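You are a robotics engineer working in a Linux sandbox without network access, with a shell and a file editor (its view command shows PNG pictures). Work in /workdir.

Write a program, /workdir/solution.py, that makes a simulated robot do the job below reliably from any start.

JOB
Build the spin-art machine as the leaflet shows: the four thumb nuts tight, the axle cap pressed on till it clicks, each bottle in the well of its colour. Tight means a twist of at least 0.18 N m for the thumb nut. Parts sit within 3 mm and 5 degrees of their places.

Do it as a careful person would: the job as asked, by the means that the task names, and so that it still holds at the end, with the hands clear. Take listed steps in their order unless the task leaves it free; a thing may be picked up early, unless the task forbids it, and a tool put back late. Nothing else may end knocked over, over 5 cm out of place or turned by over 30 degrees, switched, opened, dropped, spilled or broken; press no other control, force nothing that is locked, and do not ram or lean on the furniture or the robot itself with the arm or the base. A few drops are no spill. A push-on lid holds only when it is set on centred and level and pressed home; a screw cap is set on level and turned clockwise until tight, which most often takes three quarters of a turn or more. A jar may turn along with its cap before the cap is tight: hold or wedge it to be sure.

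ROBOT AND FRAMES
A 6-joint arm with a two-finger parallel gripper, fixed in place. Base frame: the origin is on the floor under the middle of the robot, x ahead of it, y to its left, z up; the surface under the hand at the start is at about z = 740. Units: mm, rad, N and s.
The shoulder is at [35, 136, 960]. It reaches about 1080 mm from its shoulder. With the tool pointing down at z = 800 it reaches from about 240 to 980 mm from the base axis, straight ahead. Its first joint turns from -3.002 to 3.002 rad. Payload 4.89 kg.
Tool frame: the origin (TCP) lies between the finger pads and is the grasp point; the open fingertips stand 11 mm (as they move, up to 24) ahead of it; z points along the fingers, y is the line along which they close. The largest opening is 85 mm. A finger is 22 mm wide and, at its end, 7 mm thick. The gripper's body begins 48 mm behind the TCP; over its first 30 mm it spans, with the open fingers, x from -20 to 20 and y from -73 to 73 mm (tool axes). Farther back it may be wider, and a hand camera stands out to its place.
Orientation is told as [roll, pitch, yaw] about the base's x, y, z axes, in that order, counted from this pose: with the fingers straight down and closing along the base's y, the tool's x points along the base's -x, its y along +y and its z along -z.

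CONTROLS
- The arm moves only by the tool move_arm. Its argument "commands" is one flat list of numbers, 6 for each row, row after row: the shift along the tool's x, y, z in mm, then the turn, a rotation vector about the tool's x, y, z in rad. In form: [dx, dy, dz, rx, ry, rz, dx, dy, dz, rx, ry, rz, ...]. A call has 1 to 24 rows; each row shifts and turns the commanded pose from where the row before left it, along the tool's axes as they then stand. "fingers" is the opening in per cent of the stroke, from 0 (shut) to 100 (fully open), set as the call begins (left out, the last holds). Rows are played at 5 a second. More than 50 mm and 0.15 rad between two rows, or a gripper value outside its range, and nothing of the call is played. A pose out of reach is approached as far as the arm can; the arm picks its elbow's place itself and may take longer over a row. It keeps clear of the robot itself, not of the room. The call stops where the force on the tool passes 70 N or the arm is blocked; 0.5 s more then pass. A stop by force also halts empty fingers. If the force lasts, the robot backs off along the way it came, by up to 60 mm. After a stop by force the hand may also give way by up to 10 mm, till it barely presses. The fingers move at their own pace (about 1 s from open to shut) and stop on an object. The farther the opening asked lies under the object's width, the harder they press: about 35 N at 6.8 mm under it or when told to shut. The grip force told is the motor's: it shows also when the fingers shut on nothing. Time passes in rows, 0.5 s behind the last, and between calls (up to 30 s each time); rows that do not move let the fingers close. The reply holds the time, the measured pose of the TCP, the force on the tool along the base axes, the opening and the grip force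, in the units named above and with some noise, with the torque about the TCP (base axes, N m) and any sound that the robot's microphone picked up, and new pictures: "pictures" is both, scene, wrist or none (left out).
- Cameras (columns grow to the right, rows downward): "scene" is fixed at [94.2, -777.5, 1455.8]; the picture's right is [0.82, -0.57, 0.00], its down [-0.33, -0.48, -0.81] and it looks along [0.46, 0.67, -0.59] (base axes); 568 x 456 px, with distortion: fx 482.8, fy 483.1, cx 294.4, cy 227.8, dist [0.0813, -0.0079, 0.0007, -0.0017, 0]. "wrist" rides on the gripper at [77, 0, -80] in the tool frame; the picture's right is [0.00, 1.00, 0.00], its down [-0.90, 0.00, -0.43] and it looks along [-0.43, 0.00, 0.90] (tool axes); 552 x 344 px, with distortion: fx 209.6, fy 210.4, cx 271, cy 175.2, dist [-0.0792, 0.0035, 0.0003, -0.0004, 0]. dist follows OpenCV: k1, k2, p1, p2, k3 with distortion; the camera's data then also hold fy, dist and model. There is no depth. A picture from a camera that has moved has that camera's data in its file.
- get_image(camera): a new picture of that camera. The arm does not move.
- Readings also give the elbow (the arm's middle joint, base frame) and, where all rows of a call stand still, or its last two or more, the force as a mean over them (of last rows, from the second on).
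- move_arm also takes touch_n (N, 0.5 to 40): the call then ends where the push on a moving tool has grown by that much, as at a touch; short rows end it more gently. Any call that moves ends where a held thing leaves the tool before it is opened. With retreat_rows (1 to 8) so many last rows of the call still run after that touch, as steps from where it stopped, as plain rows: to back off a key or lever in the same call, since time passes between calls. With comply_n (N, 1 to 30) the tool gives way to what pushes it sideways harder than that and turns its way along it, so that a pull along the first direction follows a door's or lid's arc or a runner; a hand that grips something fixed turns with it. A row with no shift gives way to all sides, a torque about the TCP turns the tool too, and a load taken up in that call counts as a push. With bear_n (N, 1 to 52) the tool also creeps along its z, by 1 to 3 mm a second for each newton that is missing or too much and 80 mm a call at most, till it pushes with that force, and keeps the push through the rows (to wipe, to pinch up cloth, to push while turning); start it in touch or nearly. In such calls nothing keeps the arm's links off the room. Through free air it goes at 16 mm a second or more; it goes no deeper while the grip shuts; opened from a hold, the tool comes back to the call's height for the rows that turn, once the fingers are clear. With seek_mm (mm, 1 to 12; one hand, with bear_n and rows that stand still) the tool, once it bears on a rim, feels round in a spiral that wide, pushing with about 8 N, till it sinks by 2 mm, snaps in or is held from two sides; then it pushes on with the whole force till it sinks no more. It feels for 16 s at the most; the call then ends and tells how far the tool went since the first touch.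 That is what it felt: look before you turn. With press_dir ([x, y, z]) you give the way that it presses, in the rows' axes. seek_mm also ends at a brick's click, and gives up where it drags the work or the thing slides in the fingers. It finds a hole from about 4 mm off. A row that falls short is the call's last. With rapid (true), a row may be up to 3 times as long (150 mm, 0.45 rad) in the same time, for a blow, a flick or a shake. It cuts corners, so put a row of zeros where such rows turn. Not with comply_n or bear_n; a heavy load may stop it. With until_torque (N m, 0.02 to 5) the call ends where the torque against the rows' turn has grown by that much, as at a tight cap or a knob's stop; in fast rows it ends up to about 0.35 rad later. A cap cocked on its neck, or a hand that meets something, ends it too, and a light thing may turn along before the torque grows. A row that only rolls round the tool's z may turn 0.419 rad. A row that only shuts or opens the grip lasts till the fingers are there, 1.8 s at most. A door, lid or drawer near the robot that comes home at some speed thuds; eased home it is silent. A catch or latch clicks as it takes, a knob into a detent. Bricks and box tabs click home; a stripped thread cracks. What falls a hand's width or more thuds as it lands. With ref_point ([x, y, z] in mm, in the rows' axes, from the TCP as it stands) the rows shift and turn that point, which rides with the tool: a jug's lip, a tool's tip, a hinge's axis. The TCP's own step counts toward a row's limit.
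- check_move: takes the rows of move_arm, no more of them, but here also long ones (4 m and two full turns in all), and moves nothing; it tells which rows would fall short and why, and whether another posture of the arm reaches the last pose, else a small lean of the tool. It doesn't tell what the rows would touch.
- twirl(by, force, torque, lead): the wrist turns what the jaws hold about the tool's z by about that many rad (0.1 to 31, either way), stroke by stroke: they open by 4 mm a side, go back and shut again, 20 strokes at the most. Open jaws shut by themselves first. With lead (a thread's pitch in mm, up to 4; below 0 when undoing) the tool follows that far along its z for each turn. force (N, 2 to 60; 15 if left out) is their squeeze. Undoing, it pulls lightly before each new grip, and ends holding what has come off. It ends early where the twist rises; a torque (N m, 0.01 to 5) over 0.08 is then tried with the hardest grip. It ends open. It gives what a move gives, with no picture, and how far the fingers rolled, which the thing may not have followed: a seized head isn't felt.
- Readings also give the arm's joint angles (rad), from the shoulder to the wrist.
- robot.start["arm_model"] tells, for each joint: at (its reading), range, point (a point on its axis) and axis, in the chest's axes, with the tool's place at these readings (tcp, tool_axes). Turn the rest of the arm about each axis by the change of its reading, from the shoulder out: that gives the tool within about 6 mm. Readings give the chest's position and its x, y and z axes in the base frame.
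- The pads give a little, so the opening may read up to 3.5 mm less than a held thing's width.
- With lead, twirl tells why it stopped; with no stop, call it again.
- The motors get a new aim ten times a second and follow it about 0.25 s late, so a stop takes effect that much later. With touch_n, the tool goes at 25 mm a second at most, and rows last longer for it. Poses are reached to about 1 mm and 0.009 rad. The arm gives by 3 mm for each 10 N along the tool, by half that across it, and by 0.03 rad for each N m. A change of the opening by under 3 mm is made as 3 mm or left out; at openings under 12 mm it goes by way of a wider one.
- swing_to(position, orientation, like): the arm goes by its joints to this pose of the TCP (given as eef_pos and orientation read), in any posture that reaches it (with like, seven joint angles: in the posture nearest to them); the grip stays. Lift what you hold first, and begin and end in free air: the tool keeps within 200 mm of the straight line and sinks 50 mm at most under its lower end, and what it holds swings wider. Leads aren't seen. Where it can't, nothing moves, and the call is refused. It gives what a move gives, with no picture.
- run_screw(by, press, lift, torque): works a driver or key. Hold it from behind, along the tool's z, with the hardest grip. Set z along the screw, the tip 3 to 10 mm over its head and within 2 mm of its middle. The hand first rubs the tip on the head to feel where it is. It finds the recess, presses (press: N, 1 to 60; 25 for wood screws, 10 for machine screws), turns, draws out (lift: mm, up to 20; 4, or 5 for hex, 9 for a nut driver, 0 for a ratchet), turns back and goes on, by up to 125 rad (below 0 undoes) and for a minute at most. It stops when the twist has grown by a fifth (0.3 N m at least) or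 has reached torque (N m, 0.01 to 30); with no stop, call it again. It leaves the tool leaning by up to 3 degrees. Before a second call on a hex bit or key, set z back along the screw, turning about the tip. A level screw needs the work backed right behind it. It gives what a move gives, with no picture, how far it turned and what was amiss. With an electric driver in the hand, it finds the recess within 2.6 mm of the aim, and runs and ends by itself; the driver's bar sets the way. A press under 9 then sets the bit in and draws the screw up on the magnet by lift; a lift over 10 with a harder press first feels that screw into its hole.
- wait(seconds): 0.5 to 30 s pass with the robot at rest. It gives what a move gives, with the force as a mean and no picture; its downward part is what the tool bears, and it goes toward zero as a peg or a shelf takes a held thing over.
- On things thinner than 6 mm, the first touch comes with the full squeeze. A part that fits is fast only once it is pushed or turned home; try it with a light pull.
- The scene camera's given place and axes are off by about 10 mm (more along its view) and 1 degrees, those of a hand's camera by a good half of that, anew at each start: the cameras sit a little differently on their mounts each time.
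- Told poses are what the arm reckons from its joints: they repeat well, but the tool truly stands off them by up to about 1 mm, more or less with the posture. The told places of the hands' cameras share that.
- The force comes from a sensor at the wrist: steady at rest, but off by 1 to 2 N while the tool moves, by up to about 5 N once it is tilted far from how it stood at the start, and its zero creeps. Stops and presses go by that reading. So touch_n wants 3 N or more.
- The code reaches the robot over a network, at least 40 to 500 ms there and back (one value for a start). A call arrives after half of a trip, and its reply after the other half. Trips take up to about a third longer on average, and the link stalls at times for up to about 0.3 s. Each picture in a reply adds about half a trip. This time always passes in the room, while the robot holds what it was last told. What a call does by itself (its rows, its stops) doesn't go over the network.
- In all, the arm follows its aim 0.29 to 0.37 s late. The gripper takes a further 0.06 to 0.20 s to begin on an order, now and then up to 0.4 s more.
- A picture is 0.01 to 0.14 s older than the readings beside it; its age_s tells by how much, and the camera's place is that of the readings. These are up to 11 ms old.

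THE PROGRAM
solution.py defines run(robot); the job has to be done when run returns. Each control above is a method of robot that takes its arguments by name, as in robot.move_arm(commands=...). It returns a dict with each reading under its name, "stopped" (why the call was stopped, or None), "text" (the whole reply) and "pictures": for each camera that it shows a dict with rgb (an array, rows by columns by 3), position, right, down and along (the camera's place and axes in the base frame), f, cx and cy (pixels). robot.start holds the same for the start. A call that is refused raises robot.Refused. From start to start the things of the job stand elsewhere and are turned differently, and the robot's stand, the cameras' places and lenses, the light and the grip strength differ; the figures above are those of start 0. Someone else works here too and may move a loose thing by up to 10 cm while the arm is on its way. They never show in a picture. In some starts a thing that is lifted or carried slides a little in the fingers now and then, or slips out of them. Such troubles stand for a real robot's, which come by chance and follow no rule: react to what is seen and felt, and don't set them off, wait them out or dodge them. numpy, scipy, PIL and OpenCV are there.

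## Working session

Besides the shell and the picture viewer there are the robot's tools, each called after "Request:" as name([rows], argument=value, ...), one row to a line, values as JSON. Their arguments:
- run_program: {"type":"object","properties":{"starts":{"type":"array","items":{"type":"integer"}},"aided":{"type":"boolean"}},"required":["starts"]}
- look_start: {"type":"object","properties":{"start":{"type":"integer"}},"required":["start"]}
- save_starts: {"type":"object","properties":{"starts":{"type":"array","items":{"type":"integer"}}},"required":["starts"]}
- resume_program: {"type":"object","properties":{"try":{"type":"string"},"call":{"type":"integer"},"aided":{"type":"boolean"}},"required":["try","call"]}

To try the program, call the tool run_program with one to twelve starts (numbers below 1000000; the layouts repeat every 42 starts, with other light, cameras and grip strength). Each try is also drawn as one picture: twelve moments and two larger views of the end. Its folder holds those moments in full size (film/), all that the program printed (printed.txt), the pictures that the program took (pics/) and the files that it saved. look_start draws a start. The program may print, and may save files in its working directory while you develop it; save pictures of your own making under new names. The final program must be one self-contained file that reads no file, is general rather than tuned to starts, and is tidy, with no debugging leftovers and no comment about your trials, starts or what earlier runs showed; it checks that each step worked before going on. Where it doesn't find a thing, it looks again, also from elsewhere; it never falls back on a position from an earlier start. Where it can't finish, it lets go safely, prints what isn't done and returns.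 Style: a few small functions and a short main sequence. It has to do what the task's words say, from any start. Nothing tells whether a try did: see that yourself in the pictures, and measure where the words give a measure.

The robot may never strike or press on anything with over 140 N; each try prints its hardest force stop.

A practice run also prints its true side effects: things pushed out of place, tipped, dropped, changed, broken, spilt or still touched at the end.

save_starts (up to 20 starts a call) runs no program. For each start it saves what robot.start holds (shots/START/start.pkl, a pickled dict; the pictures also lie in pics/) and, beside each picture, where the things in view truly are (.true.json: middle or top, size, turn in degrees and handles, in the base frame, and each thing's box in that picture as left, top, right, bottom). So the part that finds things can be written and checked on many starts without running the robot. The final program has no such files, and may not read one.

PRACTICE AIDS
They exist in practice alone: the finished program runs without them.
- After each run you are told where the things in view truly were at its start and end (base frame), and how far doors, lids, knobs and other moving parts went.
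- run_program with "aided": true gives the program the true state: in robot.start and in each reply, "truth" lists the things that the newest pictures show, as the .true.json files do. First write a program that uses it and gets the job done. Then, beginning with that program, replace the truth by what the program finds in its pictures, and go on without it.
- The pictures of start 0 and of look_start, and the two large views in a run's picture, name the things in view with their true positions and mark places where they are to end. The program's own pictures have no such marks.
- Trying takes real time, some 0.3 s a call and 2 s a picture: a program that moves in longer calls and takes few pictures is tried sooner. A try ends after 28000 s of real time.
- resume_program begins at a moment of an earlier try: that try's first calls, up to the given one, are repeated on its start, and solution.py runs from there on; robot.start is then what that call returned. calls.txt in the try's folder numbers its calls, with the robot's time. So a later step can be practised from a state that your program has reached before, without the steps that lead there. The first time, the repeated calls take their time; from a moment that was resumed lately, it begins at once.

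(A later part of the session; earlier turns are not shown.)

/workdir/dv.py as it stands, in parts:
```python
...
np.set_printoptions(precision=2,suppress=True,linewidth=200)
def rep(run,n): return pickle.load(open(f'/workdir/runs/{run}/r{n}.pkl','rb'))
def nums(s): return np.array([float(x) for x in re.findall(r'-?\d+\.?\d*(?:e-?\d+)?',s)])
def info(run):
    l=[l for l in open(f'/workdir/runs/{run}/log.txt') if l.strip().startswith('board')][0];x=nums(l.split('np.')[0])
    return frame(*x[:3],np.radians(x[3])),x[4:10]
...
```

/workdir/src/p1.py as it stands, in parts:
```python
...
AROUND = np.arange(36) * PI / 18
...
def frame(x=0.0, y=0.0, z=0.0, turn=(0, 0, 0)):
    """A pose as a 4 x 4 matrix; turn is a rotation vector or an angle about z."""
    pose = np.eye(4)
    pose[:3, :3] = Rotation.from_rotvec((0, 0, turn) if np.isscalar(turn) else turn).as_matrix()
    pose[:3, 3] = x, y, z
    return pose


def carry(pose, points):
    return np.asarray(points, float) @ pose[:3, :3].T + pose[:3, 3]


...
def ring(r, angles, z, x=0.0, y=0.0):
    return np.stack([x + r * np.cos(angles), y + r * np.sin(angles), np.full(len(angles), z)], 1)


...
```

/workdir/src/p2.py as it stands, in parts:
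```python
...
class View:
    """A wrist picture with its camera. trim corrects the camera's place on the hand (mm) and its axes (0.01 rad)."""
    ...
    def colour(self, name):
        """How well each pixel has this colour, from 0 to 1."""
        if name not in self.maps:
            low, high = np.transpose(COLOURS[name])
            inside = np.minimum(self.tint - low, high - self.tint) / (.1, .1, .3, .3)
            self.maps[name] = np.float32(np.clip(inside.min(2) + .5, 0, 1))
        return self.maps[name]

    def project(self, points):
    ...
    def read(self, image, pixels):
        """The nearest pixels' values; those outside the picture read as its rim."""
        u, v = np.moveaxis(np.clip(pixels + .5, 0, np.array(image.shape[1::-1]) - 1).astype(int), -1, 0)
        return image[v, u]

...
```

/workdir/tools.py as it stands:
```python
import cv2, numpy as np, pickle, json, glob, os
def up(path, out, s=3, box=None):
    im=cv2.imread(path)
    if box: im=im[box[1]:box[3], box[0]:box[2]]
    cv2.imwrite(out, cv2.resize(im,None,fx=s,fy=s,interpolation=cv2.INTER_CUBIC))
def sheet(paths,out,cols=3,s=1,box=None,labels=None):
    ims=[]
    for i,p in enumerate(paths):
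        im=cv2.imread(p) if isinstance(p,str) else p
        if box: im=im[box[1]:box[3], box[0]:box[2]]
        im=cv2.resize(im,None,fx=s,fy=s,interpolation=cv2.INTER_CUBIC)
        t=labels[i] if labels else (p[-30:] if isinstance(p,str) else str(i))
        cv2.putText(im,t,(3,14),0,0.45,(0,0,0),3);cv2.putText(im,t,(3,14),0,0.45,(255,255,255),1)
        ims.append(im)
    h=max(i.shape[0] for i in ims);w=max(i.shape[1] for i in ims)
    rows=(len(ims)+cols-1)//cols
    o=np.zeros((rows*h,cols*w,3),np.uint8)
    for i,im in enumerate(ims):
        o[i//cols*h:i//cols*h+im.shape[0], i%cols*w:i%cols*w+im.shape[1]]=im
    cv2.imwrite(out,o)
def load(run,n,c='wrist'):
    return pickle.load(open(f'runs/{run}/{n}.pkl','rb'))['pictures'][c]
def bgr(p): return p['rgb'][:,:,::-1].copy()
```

View /workdir/runs/017_start27/film.png

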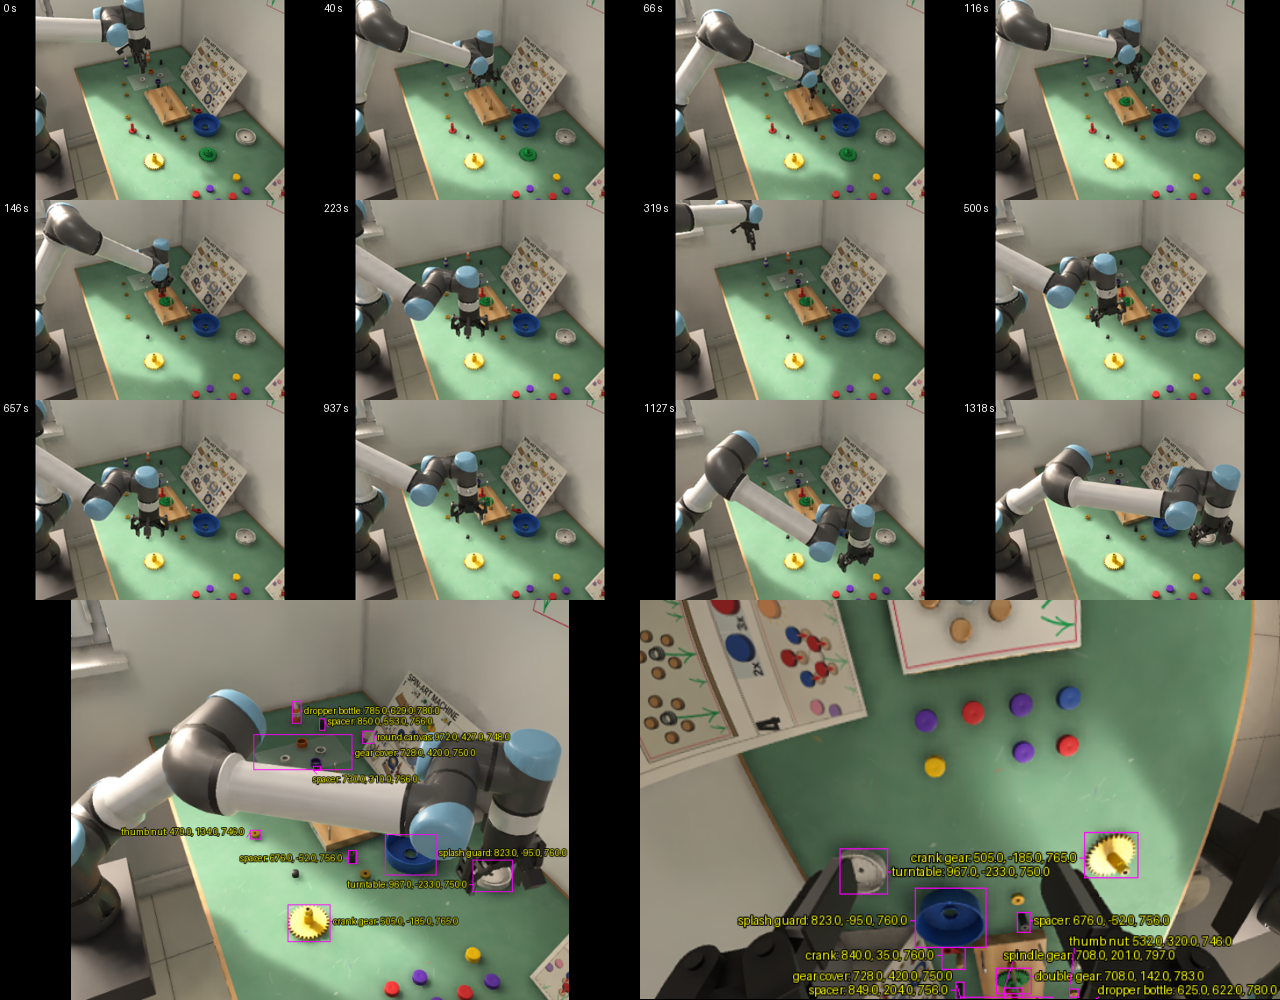

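```bash
cd /workdir && cat src/p1.py
```

```text
"""Builds the spin-art machine of the leaflet. Lengths are in mm, angles in rad."""
from collections import namedtuple
from functools import lru_cache, partial

import cv2
import numpy as np
from scipy.optimize import least_squares
from scipy.spatial.transform import Rotation

PI = np.pi
TABLE = 740.0
CAMERA = np.array([77.0, 0.0, -80.0])
CELL = 2.0
CORNER = np.array([150.0, -800.0])
GRID = (550, 900)

# ---------------------------------------------------------------- the kit

# Ranges of redness, blueness, brightness and brightness less twice the redness. They are logarithms,
# counted from the table top nearby.
ANY = (-9, 9)
COLOURS = {
    'table': ((-.15, .15), (-.17, .15), (-.8, .7), ANY),
    'wood': ((.42, .95), (-.5, -.02), (-.8, .9), ANY),
    'green': ((-3, -.17), (-3, .02), (-2, 1), ANY),
    'red': ((.95, 4), (-.05, 1), (-3, .4), ANY),
    'yellow': ((.3, .85), (-4, -.45), (-.7, 1.5), ANY),
    'brass': ((.36, .8), (-1.5, -.36), (-1.1, .7), ANY),
    'orange': ((.58, 2), (-2, -.08), (-1.5, .5), ANY),
    'purple': ((.12, 1.1), (.4, 3), (-3, .2), ANY),
    'blue': ((-2, .12), (.45, 3), (-2, .5), ANY),
    'black': ((-.12, .55), (-.12, .42), (-4, -.1), (-9, -.62)),
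    'pale': ((.15, .5), (-.04, .36), (-.3, 2), ANY),
}

# A part is a stack of upright tubes. teeth: 6 for a hexagon, more for a gear, -6 for a hexagonal bore, 1 for a dome.
Tube = namedtuple('Tube', 'r bore low top teeth phase x y', defaults=(0, 0, 0, 0))
# A ring of points on a part that show a colour or, with shows=False, do not.
Mark = namedtuple('Mark', 'colour r z shows x y', defaults=(True, 0, 0))
# In the part's frame: the opening, the height of the fingertips, the turn of the hand, its place, and how far
# it leans off the part's axis, along the pads (pitch) and across them (roll).
Grip = namedtuple('Grip', 'width tip turn x y pitch roll', defaults=(0, 0, 0, 0))
# period: the turn after which it looks the same (0 if round); spare: grips that only serve to move it;
# sway: the most roll at which the pads still take it, tipping it as they shut.
Kind = namedtuple('Kind', 'tubes marks period grips spare sway', defaults=([], 0))

AROUND = np.arange(36) * PI / 18
AXLE, MIDDLE, SPINDLE = (61, 0), (-2.5, 0), (-60, 0)
STUDS = [(123, 63), (-123, -63), (123, -63), (-123, 63)]
PURPLE_WELL, ORANGE_WELL = (21, -59.5), (21, 59.5)
PLATE = (140, 80)
BOARD_TOP = 28
NUT_TRAVEL = 6
BOARD = ([Tube(11, 0, 0, 9.5, 0, 0, *AXLE), Tube(4, 0, 9.5, 71, 0, 0, *AXLE),
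          Tube(4, 0, 0, 28.5, 0, 0, *MIDDLE), Tube(4, 0, 0, 24.5, 0, 0, *SPINDLE)]
         + [Tube(3, 0, 0, 48, 0, 0, *stud) for stud in STUDS])


def across(width, tip, turns=AROUND, place=(0, 0)):
    return [Grip(width, tip, turn, *place) for turn in turns]


def bottle(colour):
    return Kind([Tube(13.5, 0, .8, 45), Tube(8.2, 0, 53.5, 64), Tube(2.5, 0, 65, 80)],
                [Mark(colour, 11, 44), Mark(colour, 7, 0), Mark('pale', 2, 60), Mark(colour, 24, 25, False)],
                0, across(27, 24), sway=.25)


KINDS = {
    'double gear': Kind(
        [Tube(41.7, 0, 0, 8, 26), Tube(20.8, 0, 8, 18, 12), Tube(8.6, 4.3, 18, 30)],
        [Mark('green', 30, 8), Mark('green', 12, 18), Mark('green', 52, 4, False)],
        PI, across(17.2, 20)),
    'spindle gear': Kind(
        [Tube(20.8, 0, 0, 8, 12, PI / 12), Tube(7.9, 0, 8, 48), Tube(5, 0, 48, 54.5, 6),
         Tube(4.3, 0, 54.5, 57.5, 6)],
        [Mark('red', 13, 8), Mark('red', 2, 44), Mark('red', 29, 4, False)],
        PI / 3, across(16, 26)),
    'crank gear': Kind(
        [Tube(47.7, 0, 0, 8, 30, PI / 30), Tube(10.9, 0, 8, 35), Tube(8, 4.2, 35, 51, 6)],
        [Mark('yellow', 37, 8), Mark('yellow', 22, 8), Mark('yellow', 57, 4, False)],
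        PI / 3, across(21.8, 16)),
    'spacer': Kind(
        [Tube(8.8, 3.4, 0, 32)],
        [Mark('black', 4, 3), Mark('black', 4, 29), Mark('black', 20, 16, False)],
        0, across(17.6, 12), sway=.6),
    'cover': Kind(
        [Tube(17, 14.2, 4, 20, 0, 0, *PURPLE_WELL), Tube(17, 14.2, 4, 20, 0, 0, *ORANGE_WELL),
         Tube(17, 11.8, 4, 13.3, 0, 0, *AXLE), Tube(14.8, 8.6, 4, 15, 0, 0, *SPINDLE)],
        [Mark('purple', 15.5, 14, True, *PURPLE_WELL), Mark('orange', 15.5, 14, True, *ORANGE_WELL),
         Mark('pale', 14.4, 12, True, *AXLE), Mark('pale', 11.7, 13, True, *SPINDLE)],
        2 * PI, across(34, 5.5, (PI / 2, -PI / 2), AXLE) + across(29.6, 5.5, (PI / 2, -PI / 2), SPINDLE)),
    'thumb nut': Kind(
        [Tube(13, 3.2, 5, 13), Tube(6.5, 3.2, 0, 5)],
        [Mark('brass', 9, 12), Mark('brass', 21, 8, False)],
        0, across(26, 4)),
    'splash guard': Kind(
        [Tube(68, 65.3, 39.9, 40), Tube(18.2, 16, 3, 10)],
        [Mark('blue', 36, 4), Mark('blue', 60, 34), Mark('blue', 84, 30, False)],
        0, across(36.5, 4.5)),
    'turntable': Kind(
        [Tube(46, 43, 1, 20), Tube(31.5, 29, 11.4, 11.5), Tube(29, 5.3, 8.4, 8.5, -6)],
        [Mark('pale', 18, 8), Mark('pale', 41, 18), Mark('pale', 57, 12, False)],
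        PI / 3, [Grip(3.5, 10, turn, -side * np.sin(turn), side * np.cos(turn))
                 for turn in AROUND for side in (44.5, -44.5)]),
    'canvas': Kind(
        [Tube(28, 0, 0, 16)],
        [Mark('pale', 22, 16), Mark('pale', 3, 16), Mark('pale', 38, 10, False)],
        0, across(56, 5.5), sway=.1),
    'crank': Kind(
        [Tube(15, 8.1, 0, 14.5, -6), Tube(8, 0, 15, 39, 0, 0, 35.7)],
        [Mark('red', 12, 13), Mark('wood', 3, 35, True, 35.7), Mark('red', 24, 8, False)],
        2 * PI, across(30, 4, (0, PI)), across(16, 20, place=(35.7, 0))),
    'axle cap': Kind(
        [Tube(8.8, 4, 0, 13), Tube(8.8, 0, 13, 16.3, 1)],
        [Mark('black', 5, 7), Mark('black', 17, 8, False)],
        0, across(17.6, 4)),
    'purple bottle': bottle('purple'),
    'orange bottle': bottle('orange'),
}

REVERSIBLE = ('spacer', 'canvas')

# The leaflet's steps: a part, its place on the board, and over the board's top the height of its foot when it
# rests there and when it first meets what it goes on. twists: degrees to try where teeth or flats do not meet;
# key: the part on whose hexagon it sits; push: the force, in N, with which it is set down.
Step = namedtuple('Step', 'name place seat entry twists key push', defaults=((), None, 8))
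STEPS = [Step(*step) for step in (
    ('double gear', MIDDLE, 0, 29),
    ('spindle gear', SPINDLE, 0, 25, (10, -10)),
    ('crank gear', AXLE, 9.5, 71, (4, -4)),
    *(('spacer', stud, 0, 48) for stud in STUDS),
    ('cover', (0, 0), 32, 71),
    *(('thumb nut', stud, 42, 48) for stud in STUDS),
    ('splash guard', SPINDLE, 36, 58),
    ('turntable', SPINDLE, 50, 76, (30, 15, -15), 'spindle gear', 3.5),
    ('canvas', SPINDLE, 58, 70),
    ('crank', AXLE, 47, 71, (12, -12, 24, -24, 6, -6), 'crank gear'),
    ('axle cap', AXLE, 64.5, 71),
    ('purple bottle', PURPLE_WELL, 36, 52),
    ('orange bottle', ORANGE_WELL, 36, 52))]


# ---------------------------------------------------------------- geometry

def frame(x=0.0, y=0.0, z=0.0, turn=(0, 0, 0)):
    """A pose as a 4 x 4 matrix; turn is a rotation vector or an angle about z."""
    pose = np.eye(4)
    pose[:3, :3] = Rotation.from_rotvec((0, 0, turn) if np.isscalar(turn) else turn).as_matrix()
    pose[:3, 3] = x, y, z
    return pose


def carry(pose, points):
    return np.asarray(points, float) @ pose[:3, :3].T + pose[:3, 3]


def heading(pose):
    return np.arctan2(pose[1, 0], pose[0, 0])


def tilt(pose):
    return np.arccos(np.clip(pose[2, 2], -1, 1))


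def wrap(angle, period=2 * PI):
    return (angle + period / 2) % period - period / 2


def apart(a, b):
    """The level distance between two poses."""
    return np.hypot(*(a - b)[:2, 3])


def ring(r, angles, z, x=0.0, y=0.0):
    return np.stack([x + r * np.cos(angles), y + r * np.sin(angles), np.full(len(angles), z)], 1)


def radii(tube, angles):
    """The outer and inner radius of a tube in these directions."""
    outer, inner = np.full(np.shape(angles), tube.r), np.full(np.shape(angles), tube.bore)
    if abs(tube.teeth) > 1:
        off = np.abs(wrap(angles - tube.phase, 2 * PI / abs(tube.teeth)))
        if tube.teeth > 6:
            outer = outer - np.interp(off * tube.teeth / (2 * PI), [.09, .2, .33], [0, 2.8, 6.3])
        elif tube.teeth > 0:
            outer = outer / np.cos(off)
        else:
            inner = inner / np.cos(off)
    return outer, inner


def rims(tube):
    """Points round both ends of a tube."""
    ends = (tube.r, tube.low), (tube.r / 2 if tube.teeth == 1 else tube.r, tube.top)
    return np.vstack([ring(r, AROUND, z, tube.x, tube.y) for r, z in ends])


def shell(kind):
    """Points on a part's outside, in its own frame."""
    points = [*map(rims, kind.tubes), ring(.5 * kind.tubes[0].r, AROUND, 0)]
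    if kind is KINDS['cover']:
        points.append(box_points(((-PLATE[0], -PLATE[1], 0), (*PLATE, 0)), 12))
    return np.vstack(points)


def finger_length(width):
    """How far the fingertips stand ahead of the TCP."""
    return np.sqrt(57 ** 2 - (width / 2 - 6) ** 2) - 32.7


def finger_boxes(width):
    """Opposite corners of the boxes that make up both fingers, in the tool's frame."""
    half, tip = width / 2, finger_length(width)
    boxes = [((-11, half, tip - 37), (11, half + 7.5, tip)),
             ((-7, half, tip - 37), (7, half + 13, tip - 11)),
             ((-14, half, tip - 58), (14, half + 24, tip - 37)),
             ((-20, half, -78), (20, min(half + 45, 73), tip - 44)),
             ((-14, half, -78), (14, 67, -58))]
    return [np.array(box) * (1, side, 1) for box in boxes for side in (1, -1)]


def box_points(box, step):
    axes = [np.linspace(a, b, int(abs(b - a) / step) + 2) for a, b in zip(*box)]
    return np.stack(np.meshgrid(*axes), -1).reshape(-1, 3)


def tool_pose(reply):
    pose = frame(*reply['eef_pos'])
    pose[:3, :3] = Rotation.from_euler('xyz', reply['orientation']).as_matrix() * (-1, 1, -1)
    return pose
```

```bash
cd /workdir && cat src/p2.py
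```

```text
# ---------------------------------------------------------------- seeing

# How far a pose is likely to be off: three shifts and three turns.
ON_TABLE = (2, 2, 0, 0, 0, .1)
IN_HAND = (.15, 1.5, 3, .005, .005, .01)
RESTING = (3, 3, 1, 0, 0, .3)
ANY_WAY = (3, 3, 3, .2, .2, .2)
# The least support by edges at which a part counts as seen.
FOUND = .25
# The tilts, in degrees, at which a fallen part may come to rest, and how likely they are.
TILTS = {0: 2, 10: 1, 25: 1, 45: 1, 70: 1, 90: 4, 105: 1, 135: 1, 180: 2}


class View:
    """A wrist picture with its camera. trim corrects the camera's place on the hand (mm) and its axes (0.01 rad)."""

    def __init__(self, reply, trim):
        self.picture = picture = reply['pictures']['wrist']
        self.rgb = cv2.GaussianBlur(picture['rgb'].astype(np.float32), (0, 0), 0.7)
        self.lens = np.array([[picture['f'], 0, picture['cx']], [0, picture['fy'], picture['cy']], [0, 0, 1]])
        self.dist = np.array(picture['dist'], float)
        self.told = Rotation.from_matrix([picture['right'], picture['down'], picture['along']]).as_matrix()
        self.tool, self.width = tool_pose(reply), reply['width']
        self.tint = self.against_table()
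        self.maps = {}
        self.correct(trim)
        self.mask_fingers()
        self.grain = self.edge_directions()

    def correct(self, trim):
        self.trim = trim
        self.eye = carry(self.tool, CAMERA + trim[:3])
        self.axes = Rotation.from_rotvec(trim[3:6] / 100).as_matrix() @ self.told
        return self

    def mask_fingers(self):
        self.free = np.zeros(self.rgb.shape[:2], np.uint8)
        self.free[4:-4, 4:-4] = 1
        for box in finger_boxes(self.width):
            corners = self.project(carry(self.tool, box_points(box, 100)))
            cv2.fillConvexPoly(self.free, cv2.convexHull(np.int32(corners.round())), 0)
        self.free = cv2.erode(self.free, np.ones((7, 7)))

    def against_table(self):
        red, green, blue = np.log(self.rgb + 6).transpose(2, 0, 1)
        tint = np.dstack([red - green, blue - green, green])
        table = (tint[..., 0] < -.12) & (tint[..., 1] < .05) & (green > np.log(45))
        usual = np.median(tint[table], 0) if table.sum() > 500 else np.array([-.32, -.23, 4.7])
        weight = np.float32((np.abs(tint - usual)[..., :2] < (.14, .12)).all(2) & table)
        near = cv2.GaussianBlur(np.dstack([tint * weight[..., None], weight]), (0, 0), 14)
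        tint -= (near[..., :3] + usual * 1e-3) / (near[..., 3:] + 1e-3)
        glaring_yellow = (green > np.log(241)) & (red > green - .02) & (blue < green - .2)
        tint[glaring_yellow] += (.1, -.6, 0)
        return np.dstack([tint, tint[..., 2] - 2 * tint[..., 0]]).astype(np.float32)

    def edge_directions(self):
        """For each pixel, the square of the complex direction of its edge; it fades to 0 where there is none."""
        shades = np.sqrt(self.rgb + 4)
        along = (cv2.Sobel(shades, -1, 0, 1) - 1j * cv2.Sobel(shades, -1, 1, 0)) / 8
        return np.complex64((along ** 2).sum(2) / ((np.abs(along) ** 2).sum(2) + .06) * self.free)

    def colour(self, name):
        """How well each pixel has this colour, from 0 to 1."""
        if name not in self.maps:
            low, high = np.transpose(COLOURS[name])
            inside = np.minimum(self.tint - low, high - self.tint) / (.1, .1, .3, .3)
            self.maps[name] = np.float32(np.clip(inside.min(2) + .5, 0, 1))
        return self.maps[name]

    def project(self, points):
        seen = (points - self.eye) @ self.axes.T
        x, y = np.moveaxis(seen[..., :2] / np.maximum(seen[..., 2:], 1), -1, 0)
        k1, k2, p1, p2, k3 = self.dist
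        rr = np.minimum(x * x + y * y, 4.5)
        gain = 1 + rr * (k1 + rr * (k2 + rr * k3))
        bent = np.stack([x * gain + 2 * p1 * x * y + p2 * (rr + 2 * x * x),
                         y * gain + 2 * p2 * x * y + p1 * (rr + 2 * y * y)], -1)
        return bent * np.diag(self.lens)[:2] + self.lens[:2, 2]

    def rays(self, mask):
        """For the pixels of a mask, the way from the eye that leads 1 mm down."""
        pixels = np.argwhere(mask & (self.free > 0))[:, None, ::-1].astype(float)
        if not len(pixels):
            return np.zeros((0, 3))
        flat = cv2.undistortPointsIter(pixels, self.lens, self.dist, None, None, (3, 30, 1e-3))[:, 0]
        rays = np.c_[flat, np.ones(len(flat))] @ self.axes
        rays = rays[rays[:, 2] < -.3]
        return rays / -rays[:, 2:]

    def on_plane(self, mask, z):
        """Where the pixels of a mask lie, if they are at height z."""
        return (self.eye + self.rays(mask) * (self.eye[2] - z))[:, :2]

    def read(self, image, pixels):
        """The nearest pixels' values; those outside the picture read as its rim."""
        u, v = np.moveaxis(np.clip(pixels + .5, 0, np.array(image.shape[1::-1]) - 1).astype(int), -1, 0)
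        return image[v, u]

    def across(self, points, tangents, reach):
        """Colour profiles across the edges through these points, in steps of half a pixel."""
        pixels = self.project(points)
        along = self.project(points + .2 * tangents) - pixels
        normals = along[:, ::-1] * (1, -1) / (np.linalg.norm(along, axis=1)[:, None] + 1e-9)
        lines = pixels[:, None] + normals[:, None] * np.arange(-reach, reach + .1, .5)[:, None]
        profiles = cv2.remap(self.rgb, np.float32(lines), None, cv2.INTER_LINEAR)
        return pixels, normals, profiles, self.read(self.free, lines).all(1)


def peaks(steps):
    """For each row of half-pixel samples, the offset of its peak from the middle, and its height."""
    best = steps[:, 1:-1].argmax(1)
    before, peak, after = (steps[np.arange(len(steps)), best + k] for k in range(3))
    shift = np.clip(.5 * (before - after) / np.minimum(before - 2 * peak + after, -1e-6), -1, 1)
    return .5 * (best + 1 + shift - (steps.shape[1] - 1) / 2), peak * (peak >= np.maximum(before, after))


def contour(tube, eye):
    """Yields points and tangents of a tube's rims and of its flanks as an eye sees them."""
    if tube.teeth == 1:
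        size, middle = np.array([tube.r, tube.r, tube.top - tube.low]), (tube.x, tube.y, tube.low)
        toward = (eye - middle) / size
        side = np.cross(toward, (0, 0, 1))
        axes = np.array([axis / np.linalg.norm(axis) for axis in (side, np.cross(side, toward))]) * size
        yield middle + ring(1, AROUND[1:18], 0)[:, :2] @ axes, ring(1, AROUND[10:27], 0)[:, :2] @ axes
        return
    count = 14 * tube.teeth if tube.teeth > 6 else 6 * int(max(6, tube.r * .7))
    angles = np.arange(count) * 2 * PI / count + .01
    for side, z in [(0, tube.top), (0, tube.low), (1, tube.top), (1, tube.low)][:4 if tube.bore else 2]:
        here, onward = (ring(radii(tube, a)[side], a, z, tube.x, tube.y) for a in (angles, angles + 1e-3))
        yield here, onward - here
    dx, dy = eye[0] - tube.x, eye[1] - tube.y
    if tube.teeth == 6:
        flanks = tube.phase + AROUND[3::6]
    elif tube.teeth <= 0 and np.hypot(dx, dy) > tube.r:
        flanks = np.arctan2(dy, dx) + np.arccos(tube.r / np.hypot(dx, dy)) * np.array([-1, 1])
    else:
        return
    for z in np.arange(tube.low + 1, tube.top - .9, 1.2):
        yield ring(radii(tube, flanks)[0], flanks, z, tube.x, tube.y), [(0, 0, 1)] * len(flanks)


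def outline(tubes, eye):
    """Points and tangents of the edges that an eye sees, all in the part's frame."""
    points, tangents = map(np.vstack, zip(*(piece for tube in tubes for piece in contour(tube, eye))))
    sight = (eye - points) / np.linalg.norm(eye - points, axis=1)[:, None]
    x, y, z = (points + sight * np.r_[.7:10:.7, 10:90:2][:, None, None]).T
    shown = np.ones(len(points), bool)
    for tube in tubes:
        outer, inner = radii(tube, np.arctan2(y - tube.y, x - tube.x))
        r = np.hypot(x - tube.x, y - tube.y)
        if tube.teeth == 1:
            r = np.hypot(r, (z - tube.low) * tube.r / (tube.top - tube.low))
        shown &= ~((r < outer - .15) & (r > inner + .15) & (z > tube.low) & (z < tube.top)).any(1)
    return points[shown], tangents[shown] / np.linalg.norm(tangents[shown], axis=1)[:, None]


def edges(view, tubes, pose, reach):
    """Outline points with the nearest picture edge of each: its pixel, its normal and its strength."""
    points, tangents = outline(tubes, carry(np.linalg.inv(pose), view.eye))
    pixels, normals, profiles, free = view.across(carry(pose, points), tangents @ pose[:3, :3].T, reach + 1)
    shades = np.sqrt(profiles + 4)
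    offsets, strength = peaks(np.linalg.norm(shades[:, 2:] - shades[:, :-2], axis=2))
    return points[free], (pixels + normals * offsets[:, None])[free], normals[free], strength[free]


def fit(views, tubes, pose, slack, reaches=(4, 2.5, 1.5, 1.5), pivot=None):
    """Moves a pose onto the edges in the pictures. slack: how far it is likely to shift and to turn about
    the pivot, along the hand's level axes. Gives the pose and the share of its outline that is on an edge."""
    axes = frame(*(pose[:3, 3] if pivot is None else pivot), heading(views[-1].tool))
    local = np.linalg.inv(axes) @ pose

    def moved(change):
        return axes @ frame(*(change * slack)[:3], (change * slack)[3:]) @ local

    def misses(change):
        return np.concatenate([((view.project(carry(moved(change), points)) - pixels) * normals).sum(1)
                               for view, (points, pixels, normals, _) in zip(views, found)])

    change = np.zeros(6)
    for reach in reaches:
        found = [edges(view, tubes, moved(change), reach) for view in views]
        strength = np.concatenate([entry[3] for entry in found])
        if len(strength) < 15:
            return pose, 0.0
        for _ in range(3):
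            miss = misses(change)
            slope = np.stack([misses(change + step) - miss for step in np.eye(6) * .01]) * 100
            weight = np.clip(strength / .7, 0, 1) / (1 + (3 * miss / reach) ** 2) * 300 / len(miss)
            change -= np.linalg.solve(slope * weight @ slope.T + np.eye(6), slope * weight @ miss + change)
    return moved(change), np.mean((np.abs(misses(change)) < .8) & (strength > .25))


def lock(views, tubes, pose, span, rise=0):
    """Shifts a pose, by up to span sideways and rise upward, to where its outline runs most along edges.
    Gives the pose and that support, from 0 to 1."""
    steps = np.arange(-span, span + .1, 1.2)
    shifts = np.stack(np.meshgrid(steps, steps, np.arange(-rise, rise + .1, 2.5)), -1).reshape(-1, 3)
    support, count = np.zeros(len(shifts)), 0
    for view in views:
        points, tangents = outline(tubes, carry(np.linalg.inv(pose), view.eye))
        points, onward = (carry(pose, p)[::len(p) // 150 + 1] for p in (points, points + .2 * tangents))
        pixels = view.project(points)
        free = view.read(view.free, pixels) > 0
        along = np.exp(-2j * np.angle((view.project(onward) - pixels) @ (1, 1j)))
        support += (view.read(view.grain, view.project(points[free] + shifts[:, None])) @ along[free]).real
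        count += free.sum()
    return frame(*shifts[support.argmax()]) @ pose, support.max() / max(count, 20 * len(views))


def best_turn(views, kind, pose):
    """Turns a toothed or hexagonal part to where its outline meets the edges best: first by its teeth,
    then, a tooth at a time, by its hexagon or its other teeth."""
    def strength(turned):
        return sum(np.sqrt(edges(view, kind.tubes, turned, .5)[3]).sum() for view in views)

    def hexagon_support(turned):
        return lock(views, hexagon, fit(views, hexagon, turned, (.5, .5, .5, 0, 0, 0), (2, 1.5))[0], 0)[1]

    if not 0 < kind.period < 2 * PI:
        return pose
    pitch, hexagon = 2 * PI / max(kind.tubes[0].teeth, 6), [tube for tube in kind.tubes if tube.teeth == 6]
    pose = max((pose @ frame(turn=turn) for turn in np.arange(12) * pitch / 12), key=strength)
    pose = fit(views, kind.tubes, pose, (1, 1, 0, 0, 0, .05), (1.5, 1.5))[0]
    return max((pose @ frame(turn=turn) for turn in np.arange(0, kind.period - .01, pitch)),
               key=hexagon_support if hexagon else strength)


def likeness(marks, views, poses):
    """How well the marks show at each of these poses, from 0 to 1. Poses that fail one mark get no further."""
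    scores, alive = np.ones(len(poses)), np.arange(len(poses))
    for mark in marks:
        points = (poses[alive, :3] @ np.c_[ring(mark.r, AROUND[::3], mark.z, mark.x, mark.y), np.ones(12)].T).swapaxes(1, 2)
        total, weights = 0, 1e-3
        for view in views:
            pixels = view.project(points)
            weight = view.read(view.free, pixels) * (300 / np.linalg.norm(points - view.eye, axis=2)) ** 2
            shown = view.read(view.colour(mark.colour), pixels)
            total = total + (weight * (shown if mark.shows else 1 - shown)).sum(1)
            weights = weights + weight.sum(1)
        scores[alive] *= total / weights
        scores[scores < .08] = 0
        alive = np.flatnonzero(scores)
    return scores ** (1 / len(marks))


def spot(kind, views, z, allowed):
    """Likely poses of a part that stands at height z, each with its likeness, the best first."""
    mark = kind.marks[0]
    seen = np.vstack([view.on_plane(view.colour(mark.colour) > .5, z + mark.z) for view in views])
    seen = np.unique((seen / 3).round(), axis=0) * 3
    if mark.r > 5:
        seen = (seen[:, None] + ring(mark.r, AROUND[::3], 0)[:, :2]).reshape(-1, 2)
        seen, votes = np.unique((seen / 3).round(), axis=0, return_counts=True)
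        seen = seen[votes >= 6] * 3
    seen = seen[allowed(seen)]
    poses, scores = np.zeros((0, 4, 4)), np.zeros(0)
    for turn in np.arange(90) * PI / 45 if kind.period == 2 * PI else [0]:
        tried = np.tile(frame(z=z, turn=turn) @ frame(-mark.x, -mark.y), (len(seen), 1, 1))
        tried[:, :2, 3] += seen
        like = likeness(kind.marks, views, tried)
        poses, scores = np.vstack([poses, tried[like > 0]]), np.r_[scores, like[like > 0]]
    found = []
    while len(poses):
        best = poses[scores.argmax()]
        near = np.hypot(*(poses - best)[:, :2, 3].T) < 1.8 * kind.tubes[0].r
        middle = poses[near & (scores > .95 * scores.max()), :3, 3].mean(0)
        found.append((frame(*middle, heading(best)), scores.max()))
        poses, scores = poses[~near], scores[~near]
    return found


def sightings(kind, views, z, allowed, most):
    """Poses of up to so many parts of a kind, each with a score from its colours and edges, the best first."""
    found = []
    for pose, score in spot(kind, views, z, allowed)[:most + 3]:
        nearest = sorted((view for view in views if view.read(view.free, view.project(pose[:3, 3]))),
                         key=lambda view: np.linalg.norm(view.eye - pose[:3, 3]))[:3]
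        if nearest and score > .6:
            if kind.tubes[0].teeth <= 6:
                pose = lock(nearest, kind.tubes, pose, 8.4)[0]
            slack = (2, 2, 0, 0, 0, .05 * (kind.period == 2 * PI))
            fits = [fit([view], kind.tubes, pose, slack, (2.5, 1.5)) for view in nearest]
            found.append((fits[0][0], score + np.mean([share for _, share in fits])))
    return sorted(found, key=lambda entry: -entry[1])


def guesses(kind, views, floors, allowed):
    """Poses in any attitude and on any of the floors that suit a part's colours, the best first."""
    mark, count, chance = kind.marks[0], 10000, np.random.default_rng()
    rays = [view.rays(view.colour(mark.colour) > .5) for view in views]
    eyes, rays = np.repeat([view.eye for view in views], list(map(len, rays)), 0), np.vstack(rays)
    poses, scores, tilts = np.zeros((0, 4, 4)), np.zeros(0), np.radians(np.repeat(*zip(*TILTS.items())))
    for _ in range(12 * (len(rays) > 0)):
        spin, yaw, angle = chance.uniform(0, 2 * PI, (3, count))
        turns = Rotation.from_euler('zyz', np.c_[spin, chance.choice(tilts, count), yaw]).as_matrix()
        anchors = np.einsum('nij,nj->ni', turns, ring(mark.r, angle, mark.z, mark.x, mark.y))
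        z = chance.choice(floors, count) - (turns[:, 2] @ shell(kind)[::3].T).min(1) + anchors[:, 2]
        pixels = chance.integers(len(rays), size=count)
        tried = np.tile(np.eye(4), (count, 1, 1))
        tried[:, :3, :3] = turns
        tried[:, :3, 3] = eyes[pixels] + rays[pixels] * (eyes[pixels, 2] - z)[:, None] - anchors
        tried = tried[allowed(tried)]
        like = likeness(kind.marks, views, tried)
        poses, scores = np.vstack([poses, tried[like > .4]]), np.r_[scores, like[like > .4]]
    poses = poses[np.argsort(-scores)]
    ends = poses[:, :3] @ np.transpose([(0, 0, -20, 1), (kind.tubes[-1].x, 0, 40, 1)])
    return poses[np.sort(np.unique((ends.reshape(-1, 6) / 12).round(), axis=0, return_index=True)[1])]


def merit(view, tubes, pose):
    """How closely an outline lies on strong edges and parts two hues. It tells a part's attitudes apart."""
    points, pixels, normals, strength = edges(view, tubes, pose, 1)
    if len(points) < 10:
        return 0.0
    misses = ((view.project(carry(pose, points)) - pixels) * normals).sum(1)
    inside = np.zeros_like(view.free)
    for tube in tubes:
        corners = np.int32(view.project(carry(pose, rims(tube))) * 16)
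        cv2.fillConvexPoly(inside, cv2.convexHull(corners), 255, cv2.LINE_AA, 4)
    near = (cv2.dilate(inside, np.ones((13, 13))) > 127) & (view.free > 0)
    shape, hues = (values - values.mean(0) for values in (inside[near], view.tint[near][:, :2]))
    explained = ((shape @ hues) ** 2).sum() / ((shape @ shape) * (hues ** 2).sum() + 1e-6)
    return max(np.sum(np.sqrt(strength) * np.exp(-2 * misses ** 2) - .2), 0) / (1.02 - explained)


def examine(kind, views, starts, allowed):
    """The pose, near one of the starts, that suits close pictures best, or None. Square attitudes go first."""
    def polished(pose, slack):
        pivot = carry(pose, middle[:3, 3])
        pose = best_turn(views, kind, fit(views, kind.tubes, pose, slack, (4, 2.5, 1.5), pivot)[0])
        pose = fit(views, kind.tubes, pose, slack, (2, 1.5), pivot)[0]
        plausible = (allowed(pose[None])[0] and likeness(kind.marks, views, pose[None])[0] > .5
                     and lock(views, kind.tubes, pose, 0)[1] > FOUND)
        square = abs(np.sin(2 * tilt(pose))) < .001
        return pose, sum(merit(view, kind.tubes, pose) for view in views) * (1 + .25 * square) * plausible

    def best(entries, count):
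        """The best entries that differ from each other."""
        kept = []
        for pose, score in sorted(entries, key=lambda entry: -entry[1]):
            if all(pose[:3, 2] @ other[:3, 2] < .97 or np.abs(pose - other).max() > 5 for other, _ in kept):
                kept.append((pose, score))
        return kept[:count]

    def improve(poses, count, slack):
        return [polished(pose, slack) for pose, _ in best([lock(views, kind.tubes, p, 6, 2.5) for p in poses], count)]

    found, chance, middle = [], np.random.default_rng(), frame(*shell(kind).mean(0))
    for angle, weight in TILTS.items():
        alike = [pose for pose in starts if round(np.degrees(tilt(pose))) == angle]
        found += improve(alike[:12 * weight], 2 * weight, RESTING)
    for spread in (.3, .15):
        found = best(found, 3)
        found += [polished(pose @ middle @ frame(turn=(PI, 0, 0)) @ np.linalg.inv(middle), RESTING) for pose, _ in found]
        found += improve([pose @ middle @ frame(turn=turn) @ np.linalg.inv(middle) for pose, _ in best(found, 3)
                          for turn in chance.normal(0, spread, (12, 3))], 6, ANY_WAY)
    SAY('ranked', [(round(np.degrees(tilt(p))), round(float(s))) for p, s in best(found, 3)])
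    return next((pose for pose, score in best(found, 1) if score > 0), None)


def rough_board(view):
    """The pose of the board's top, from the largest patch of wood in the picture."""
    wood = cv2.morphologyEx(np.uint8(view.colour('wood') > .5), cv2.MORPH_OPEN, np.ones((7, 7)))
    count, labels, stats, _ = cv2.connectedComponentsWithStats(wood)
    if count < 2:
        return None
    patch = view.on_plane(labels == 1 + stats[1:, 4].argmax(), TABLE + BOARD_TOP)
    if len(patch) < 500:
        return None
    middle, size, degrees = cv2.minAreaRect(np.float32(patch))
    if np.abs(np.sort(size) - np.sort(PLATE) * 2).max() > 45:
        return None
    return frame(*middle, TABLE + BOARD_TOP, np.radians(degrees) + (size[1] > size[0]) * PI / 2)


def board_edges(view, board, reach):
    """Points on the rim of the board's top where wood meets table in the picture, with pixels and normals."""
    corners = np.array([(1, 1, 0), (-1, 1, 0), (-1, -1, 0), (1, -1, 0)]) * (*PLATE, 0)
    sides = list(zip(corners, np.roll(corners, 1, 0)))
    points = np.vstack([np.linspace(a, b, 50)[2:-2] for a, b in sides])
    tangents = np.repeat([np.sign(b - a) for a, b in sides], 46, 0)
    outward = np.cross((0, 0, 1), tangents)
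    pixels, normals, profiles, free = view.across(carry(board, points), tangents @ board[:3, :3].T, reach + 4)
    red, green, blue = profiles.transpose(2, 0, 1)
    warmth = (red - green) / (red + green + 10)
    inner, outer = warmth[:, :-16], warmth[:, 16:]
    meets = (inner > .01) & (inner < .25) & (outer < np.minimum(inner - .06, 0)) & (blue < green + 4)[:, 16:]
    offsets, strength = peaks(((red - green)[:, 6:-10] - (red - green)[:, 10:-6]) * meets)
    sharp = ((carry(np.linalg.inv(board), view.eye) - points) * outward).sum(1) < -2
    good = free & sharp & (strength > 0)
    return points[good], (pixels + normals * offsets[:, None])[good], normals[good]


def fit_board(views, board, trim, calibrate=False):
    """Fits the board's pose to its rim in the pictures and, if asked, the camera's trim as well.
    Gives both, and how many rim points agree."""
    def unpack(x):
        return board @ frame(x[0], x[1], 0, x[2] / 100), x[4:] if calibrate else trim

    def misses(x):
        pose, tried = unpack(x)
        return np.concatenate([((view.correct(tried).project(carry(pose, points)) - pixels) * normals).sum(1)
                               for view, (points, pixels, normals) in zip(views, found)]) + x[3]

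    x = np.r_[np.zeros(4), trim][:10 if calibrate else 4]
    for reach in (20, 10, 4, 2.5):
        found = [board_edges(view.correct(unpack(x)[1]), unpack(x)[0], reach) for view in views]
        x = least_squares(lambda y: np.r_[misses(y), .02 * y, .5 * y[3]], x,
                          loss='soft_l1', f_scale=max(.3, reach / 10)).x
    return *unpack(x), np.sum(np.abs(misses(x)) < .8)
```

```bash
cd /workdir && cat > o42.py <<'E'
from dv import *
run='017_start27'
board,trim=info(run)
pose=frame(505,-185,740)
ims=[]
import os
ns=sorted(int(f[1:-4]) for f in os.listdir(f'runs/{run}') if re.match(r'r\d+\.pkl',f))
print(ns)
for n in ns[:45]:
    v=View(rep(run,n),trim)
    uv=v.project(carry(pose,ring(30,AROUND,8)))
    if v.read(v.free,uv).mean()<.9: continue
    px=v.read(v.rgb,uv); t=v.read(v.tint,uv)
    print(n,np.percentile(px,[10,50,90],axis=0).round().tolist(),np.median(t,0),v.read(v.colour('yellow'),uv).mean().round(2), v.read(v.rgb,v.project(carry(pose,ring(60,AROUND,0)))).mean(0).round())
    c=uv.mean(0).astype(int);x0,y0=np.clip(c-50,0,[452,244])
    ims.append(cv2.resize(v.picture['rgb'][y0:y0+100,x0:x0+100,::-1],None,fx=3,fy=3,interpolation=cv2.INTER_CUBIC))
cv2.imwrite('v/a.png',np.hstack(ims[:5]))
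E
python o42.py; grep -E "EXAMINE|ranked" runs/017_start27/log.txt | head -20
```

```text
[2, 5, 7, 9, 11, 13, 15, 17, 19, 21, 23, 26, 32, 35, 38, 45, 47, 49, 52, 55, 62, 64, 68, 71, 73, 75, 77, 79, 81, 83, 85, 87, 90, 92, 94, 98, 101, 103, 105, 107, 109, 111, 113, 115, 117, 120, 122, 124, 128, 131, 133, 135, 137, 139, 141, 143, 145, 147, 150, 152, 154, 158, 161, 163, 165, 167, 169, 171, 173, 175, 177, 180, 182, 184, 188, 191, 193, 195, 197, 199, 201, 203, 205, 207, 210, 212, 214, 218, 221, 223, 225, 227, 229, 231, 233, 235, 237, 239, 241, 243, 247, 250, 252, 254, 256, 258, 260, 262, 264, 266, 269, 271, 273, 277, 280, 282, 284, 286, 288, 290, 292, 294, 296, 299, 301, 303]
2 [[218.0, 211.0, 87.0], [219.0, 222.0, 121.0], [221.0, 224.0, 127.0]] [ 0.26 -0.35  0.23 -0.28] 0.14 [130. 173. 136.]
5 [[193.0, 182.0, 71.0], [194.0, 196.0, 103.0], [195.0, 197.0, 110.0]] [ 0.26 -0.37  0.24 -0.28] 0.17 [117. 153. 117.]
15 [[183.0, 156.0, 36.0], [205.0, 203.0, 95.0], [206.0, 204.0, 101.0]] [ 0.28 -0.49  0.26 -0.32] 0.45 [116. 155. 121.]
71 [[201.0, 191.0, 73.0], [202.0, 204.0, 108.0], [203.0, 205.0, 112.0]] [ 0.27 -0.37  0.24 -0.29] 0.15 [121. 159. 120.]
81 [[186.0, 157.0, 33.0], [216.0, 214.0, 102.0], [217.0, 216.0, 109.0]] [ 0.28 -0.47  0.26 -0.3 ] 0.37 [124. 165. 129.]
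83 [[195.0, 172.0, 48.0], [214.0, 212.0, 101.0], [215.0, 214.0, 105.0]] [ 0.28 -0.46  0.26 -0.3 ] 0.4 [121. 162. 126.]
85 [[147.0, 113.0, 11.0], [218.0, 217.0, 104.0], [219.0, 219.0, 112.0]] [ 0.27 -0.46  0.26 -0.27] 0.39 [125. 167. 130.]
87 [[188.0, 162.0, 41.0], [213.0, 210.0, 98.0], [213.0, 212.0, 105.0]] [ 0.28 -0.49  0.26 -0.3 ] 0.41 [122. 163. 128.]
94 [[151.0, 122.0, 45.0], [203.0, 207.0, 133.0], [204.0, 211.0, 184.0]] [ 0.25 -0.19  0.29 -0.21] 0.24 [122. 153. 116.]
101 [[212.0, 204.0, 84.0], [214.0, 216.0, 115.0], [215.0, 218.0, 121.0]] [ 0.26 -0.37  0.25 -0.28] 0.16 [130. 169. 128.]
111 [[190.0, 166.0, 44.0], [213.0, 211.0, 101.0], [213.0, 213.0, 107.0]] [ 0.28 -0.46  0.26 -0.3 ] 0.38 [122. 163. 127.]
113 [[135.0, 104.0, 9.0], [198.0, 196.0, 92.0], [199.0, 198.0, 98.0]] [ 0.28 -0.48  0.25 -0.3 ] 0.45 [113. 152. 118.]
115 [[136.0, 105.0, 17.0], [199.0, 197.0, 91.0], [200.0, 199.0, 99.0]] [ 0.28 -0.48  0.24 -0.32] 0.46 [114. 153. 119.]
117 [[161.0, 125.0, 13.0], [223.0, 221.0, 108.0], [224.0, 224.0, 121.0]] [ 0.27 -0.45  0.25 -0.29] 0.32 [129. 172. 135.]
    ranked [(0, 0), (0, 0), (0, 0)]
    EXAMINE [ 498.13 -179.2   759.59] 120 nothing
    ranked [(0, 0), (70, 0), (70, 0)]
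    EXAMINE [ 781.22 -393.56  786.81] 120 nothing
    ranked [(0, 0), (0, 0), (0, 0)]
    EXAMINE [ 490.98 -206.16  767.78] 120 nothing
    ranked [(0, 0), (70, 0), (70, 0)]
    EXAMINE [ 793.34 -387.37  787.62] 120 nothing
    ranked [(0, 0), (0, 0), (0, 0)]
    EXAMINE [ 498.78 -180.48  759.59] 120 nothing
    ranked [(0, 0), (70, 0), (70, 0)]
    EXAMINE [ 770.59 -407.25  781.77] 120 nothing
    ranked [(0, 0), (0, 0), (0, 0)]
    EXAMINE [ 498.09 -179.83  759.59] 120 nothing
    ranked [(0, 0), (70, 0), (70, 0)]
    EXAMINE [ 780.93 -396.05  787.32] 120 nothing
    ranked [(0, 0), (0, 0), (0, 0)]
    EXAMINE [ 498.67 -188.4   759.59] 120 nothing
    ranked [(0, 0), (70, 0), (70, 0)]
    EXAMINE [ 789.88 -386.21  787.5 ] 120 nothing
```

View /workdir/v/a.png

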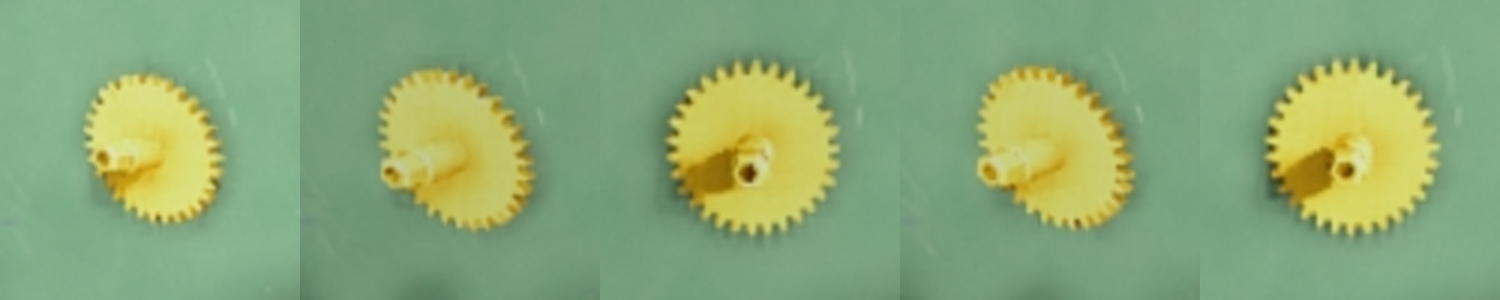

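```bash
cd /workdir && ls shots | sort -n | tr '\n' ' '; ls shots/0 shots/0/pics; python -c "
import json;d=json.load(open('shots/0/pics/000_wrist.true.json'));print(json.dumps(d)[:900])"; grep -l shots o*.py t*.py
```

```text
0 1 2 3 4 5 6 7 8 9 10 11 12 13 14 15 16 17 18 19 20 21 22 23 24 25 26 27 28 29 30 31 32 33 34 35 36 37 38 39 40 41 42 43 shots/0:
pics
start.pkl

shots/0/pics:
000_scene.json
000_scene.png
000_scene.true.json
000_wrist.json
000_wrist.png
000_wrist.true.json
{"time_s": 0.0, "things": [{"name": "spindle gear", "centre": [382.0, -232.0, 769.0], "size": [40.0, 40.0, 58.0], "yaw": -68.0, "tilt": 0, "foot_top_z": [740.0, 797.0], "box": [-31, 21, 19, 66]}, {"name": "double gear", "centre": [394.0, -378.0, 755.0], "size": [83.0, 83.0, 30.0], "yaw": -108.0, "tilt": 0, "foot_top_z": [740.0, 770.0], "box": [-36, 45, -20, 85]}, {"name": "crank gear", "centre": [534.0, -203.0, 765.0], "size": [95.0, 95.0, 51.0], "yaw": -80.0, "tilt": 0, "foot_top_z": [740.0, 791.0], "box": [12, 97, 67, 154]}, {"name": "spacer", "centre": [492.0, 166.0, 756.0], "size": [18.0, 18.0, 32.0], "yaw": -46.0, "tilt": 0, "foot_top_z": [740.0, 772.0], "box": [231, 89, 246, 104]}, {"name": "spacer", "centre": [725.0, 175.0, 756.0], "size": [18.0, 18.0, 32.0], "yaw": -25.0, "tilt": 0, "foot_top_z": [740.0, 772.0], "box": [245, 215, 255, 233]}, {"name": "spacer", "centre": [444.0, 4
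o30.py
o33.py
o34.py
t5.py
```

Request:
save_starts(starts=[5000,5001,5002,5003,5004,5005,5006,5007,5008,5009,5010,5011,5012,5013,5014,5015,5016,5017,5018,5019])

```text
shots/5000: start.pkl, pics/000_scene.true.json, pics/000_wrist.true.json
shots/5001: start.pkl, pics/000_scene.true.json, pics/000_wrist.true.json
shots/5002: start.pkl, pics/000_scene.true.json, pics/000_wrist.true.json
shots/5003: start.pkl, pics/000_scene.true.json, pics/000_wrist.true.json
shots/5004: start.pkl, pics/000_scene.true.json, pics/000_wrist.true.json
shots/5005: start.pkl, pics/000_scene.true.json, pics/000_wrist.true.json
shots/5006: start.pkl, pics/000_scene.true.json, pics/000_wrist.true.json
shots/5007: start.pkl, pics/000_scene.true.json, pics/000_wrist.true.json
shots/5008: start.pkl, pics/000_scene.true.json, pics/000_wrist.true.json
shots/5009: start.pkl, pics/000_scene.true.json, pics/000_wrist.true.json
shots/5010: start.pkl, pics/000_scene.true.json, pics/000_wrist.true.json
shots/5011: start.pkl, pics/000_scene.true.json, pics/000_wrist.true.json
shots/5012: start.pkl, pics/000_scene.true.json, pics/000_wrist.true.json
shots/5013: start.pkl, pics/000_scene.true.json, pics/000_wrist.true.json
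shots/5014: start.pkl, pics/000_scene.true.json, pics/000_wrist.true.json
shots/5015: start.pkl, pics/000_scene.true.json, pics/000_wrist.true.json
shots/5016: start.pkl, pics/000_scene.true.json, pics/000_wrist.true.json
shots/5017: start.pkl, pics/000_scene.true.json, pics/000_wrist.true.json
shots/5018: start.pkl, pics/000_scene.true.json, pics/000_wrist.true.json
shots/5019: start.pkl, pics/000_scene.true.json, pics/000_wrist.true.json
```

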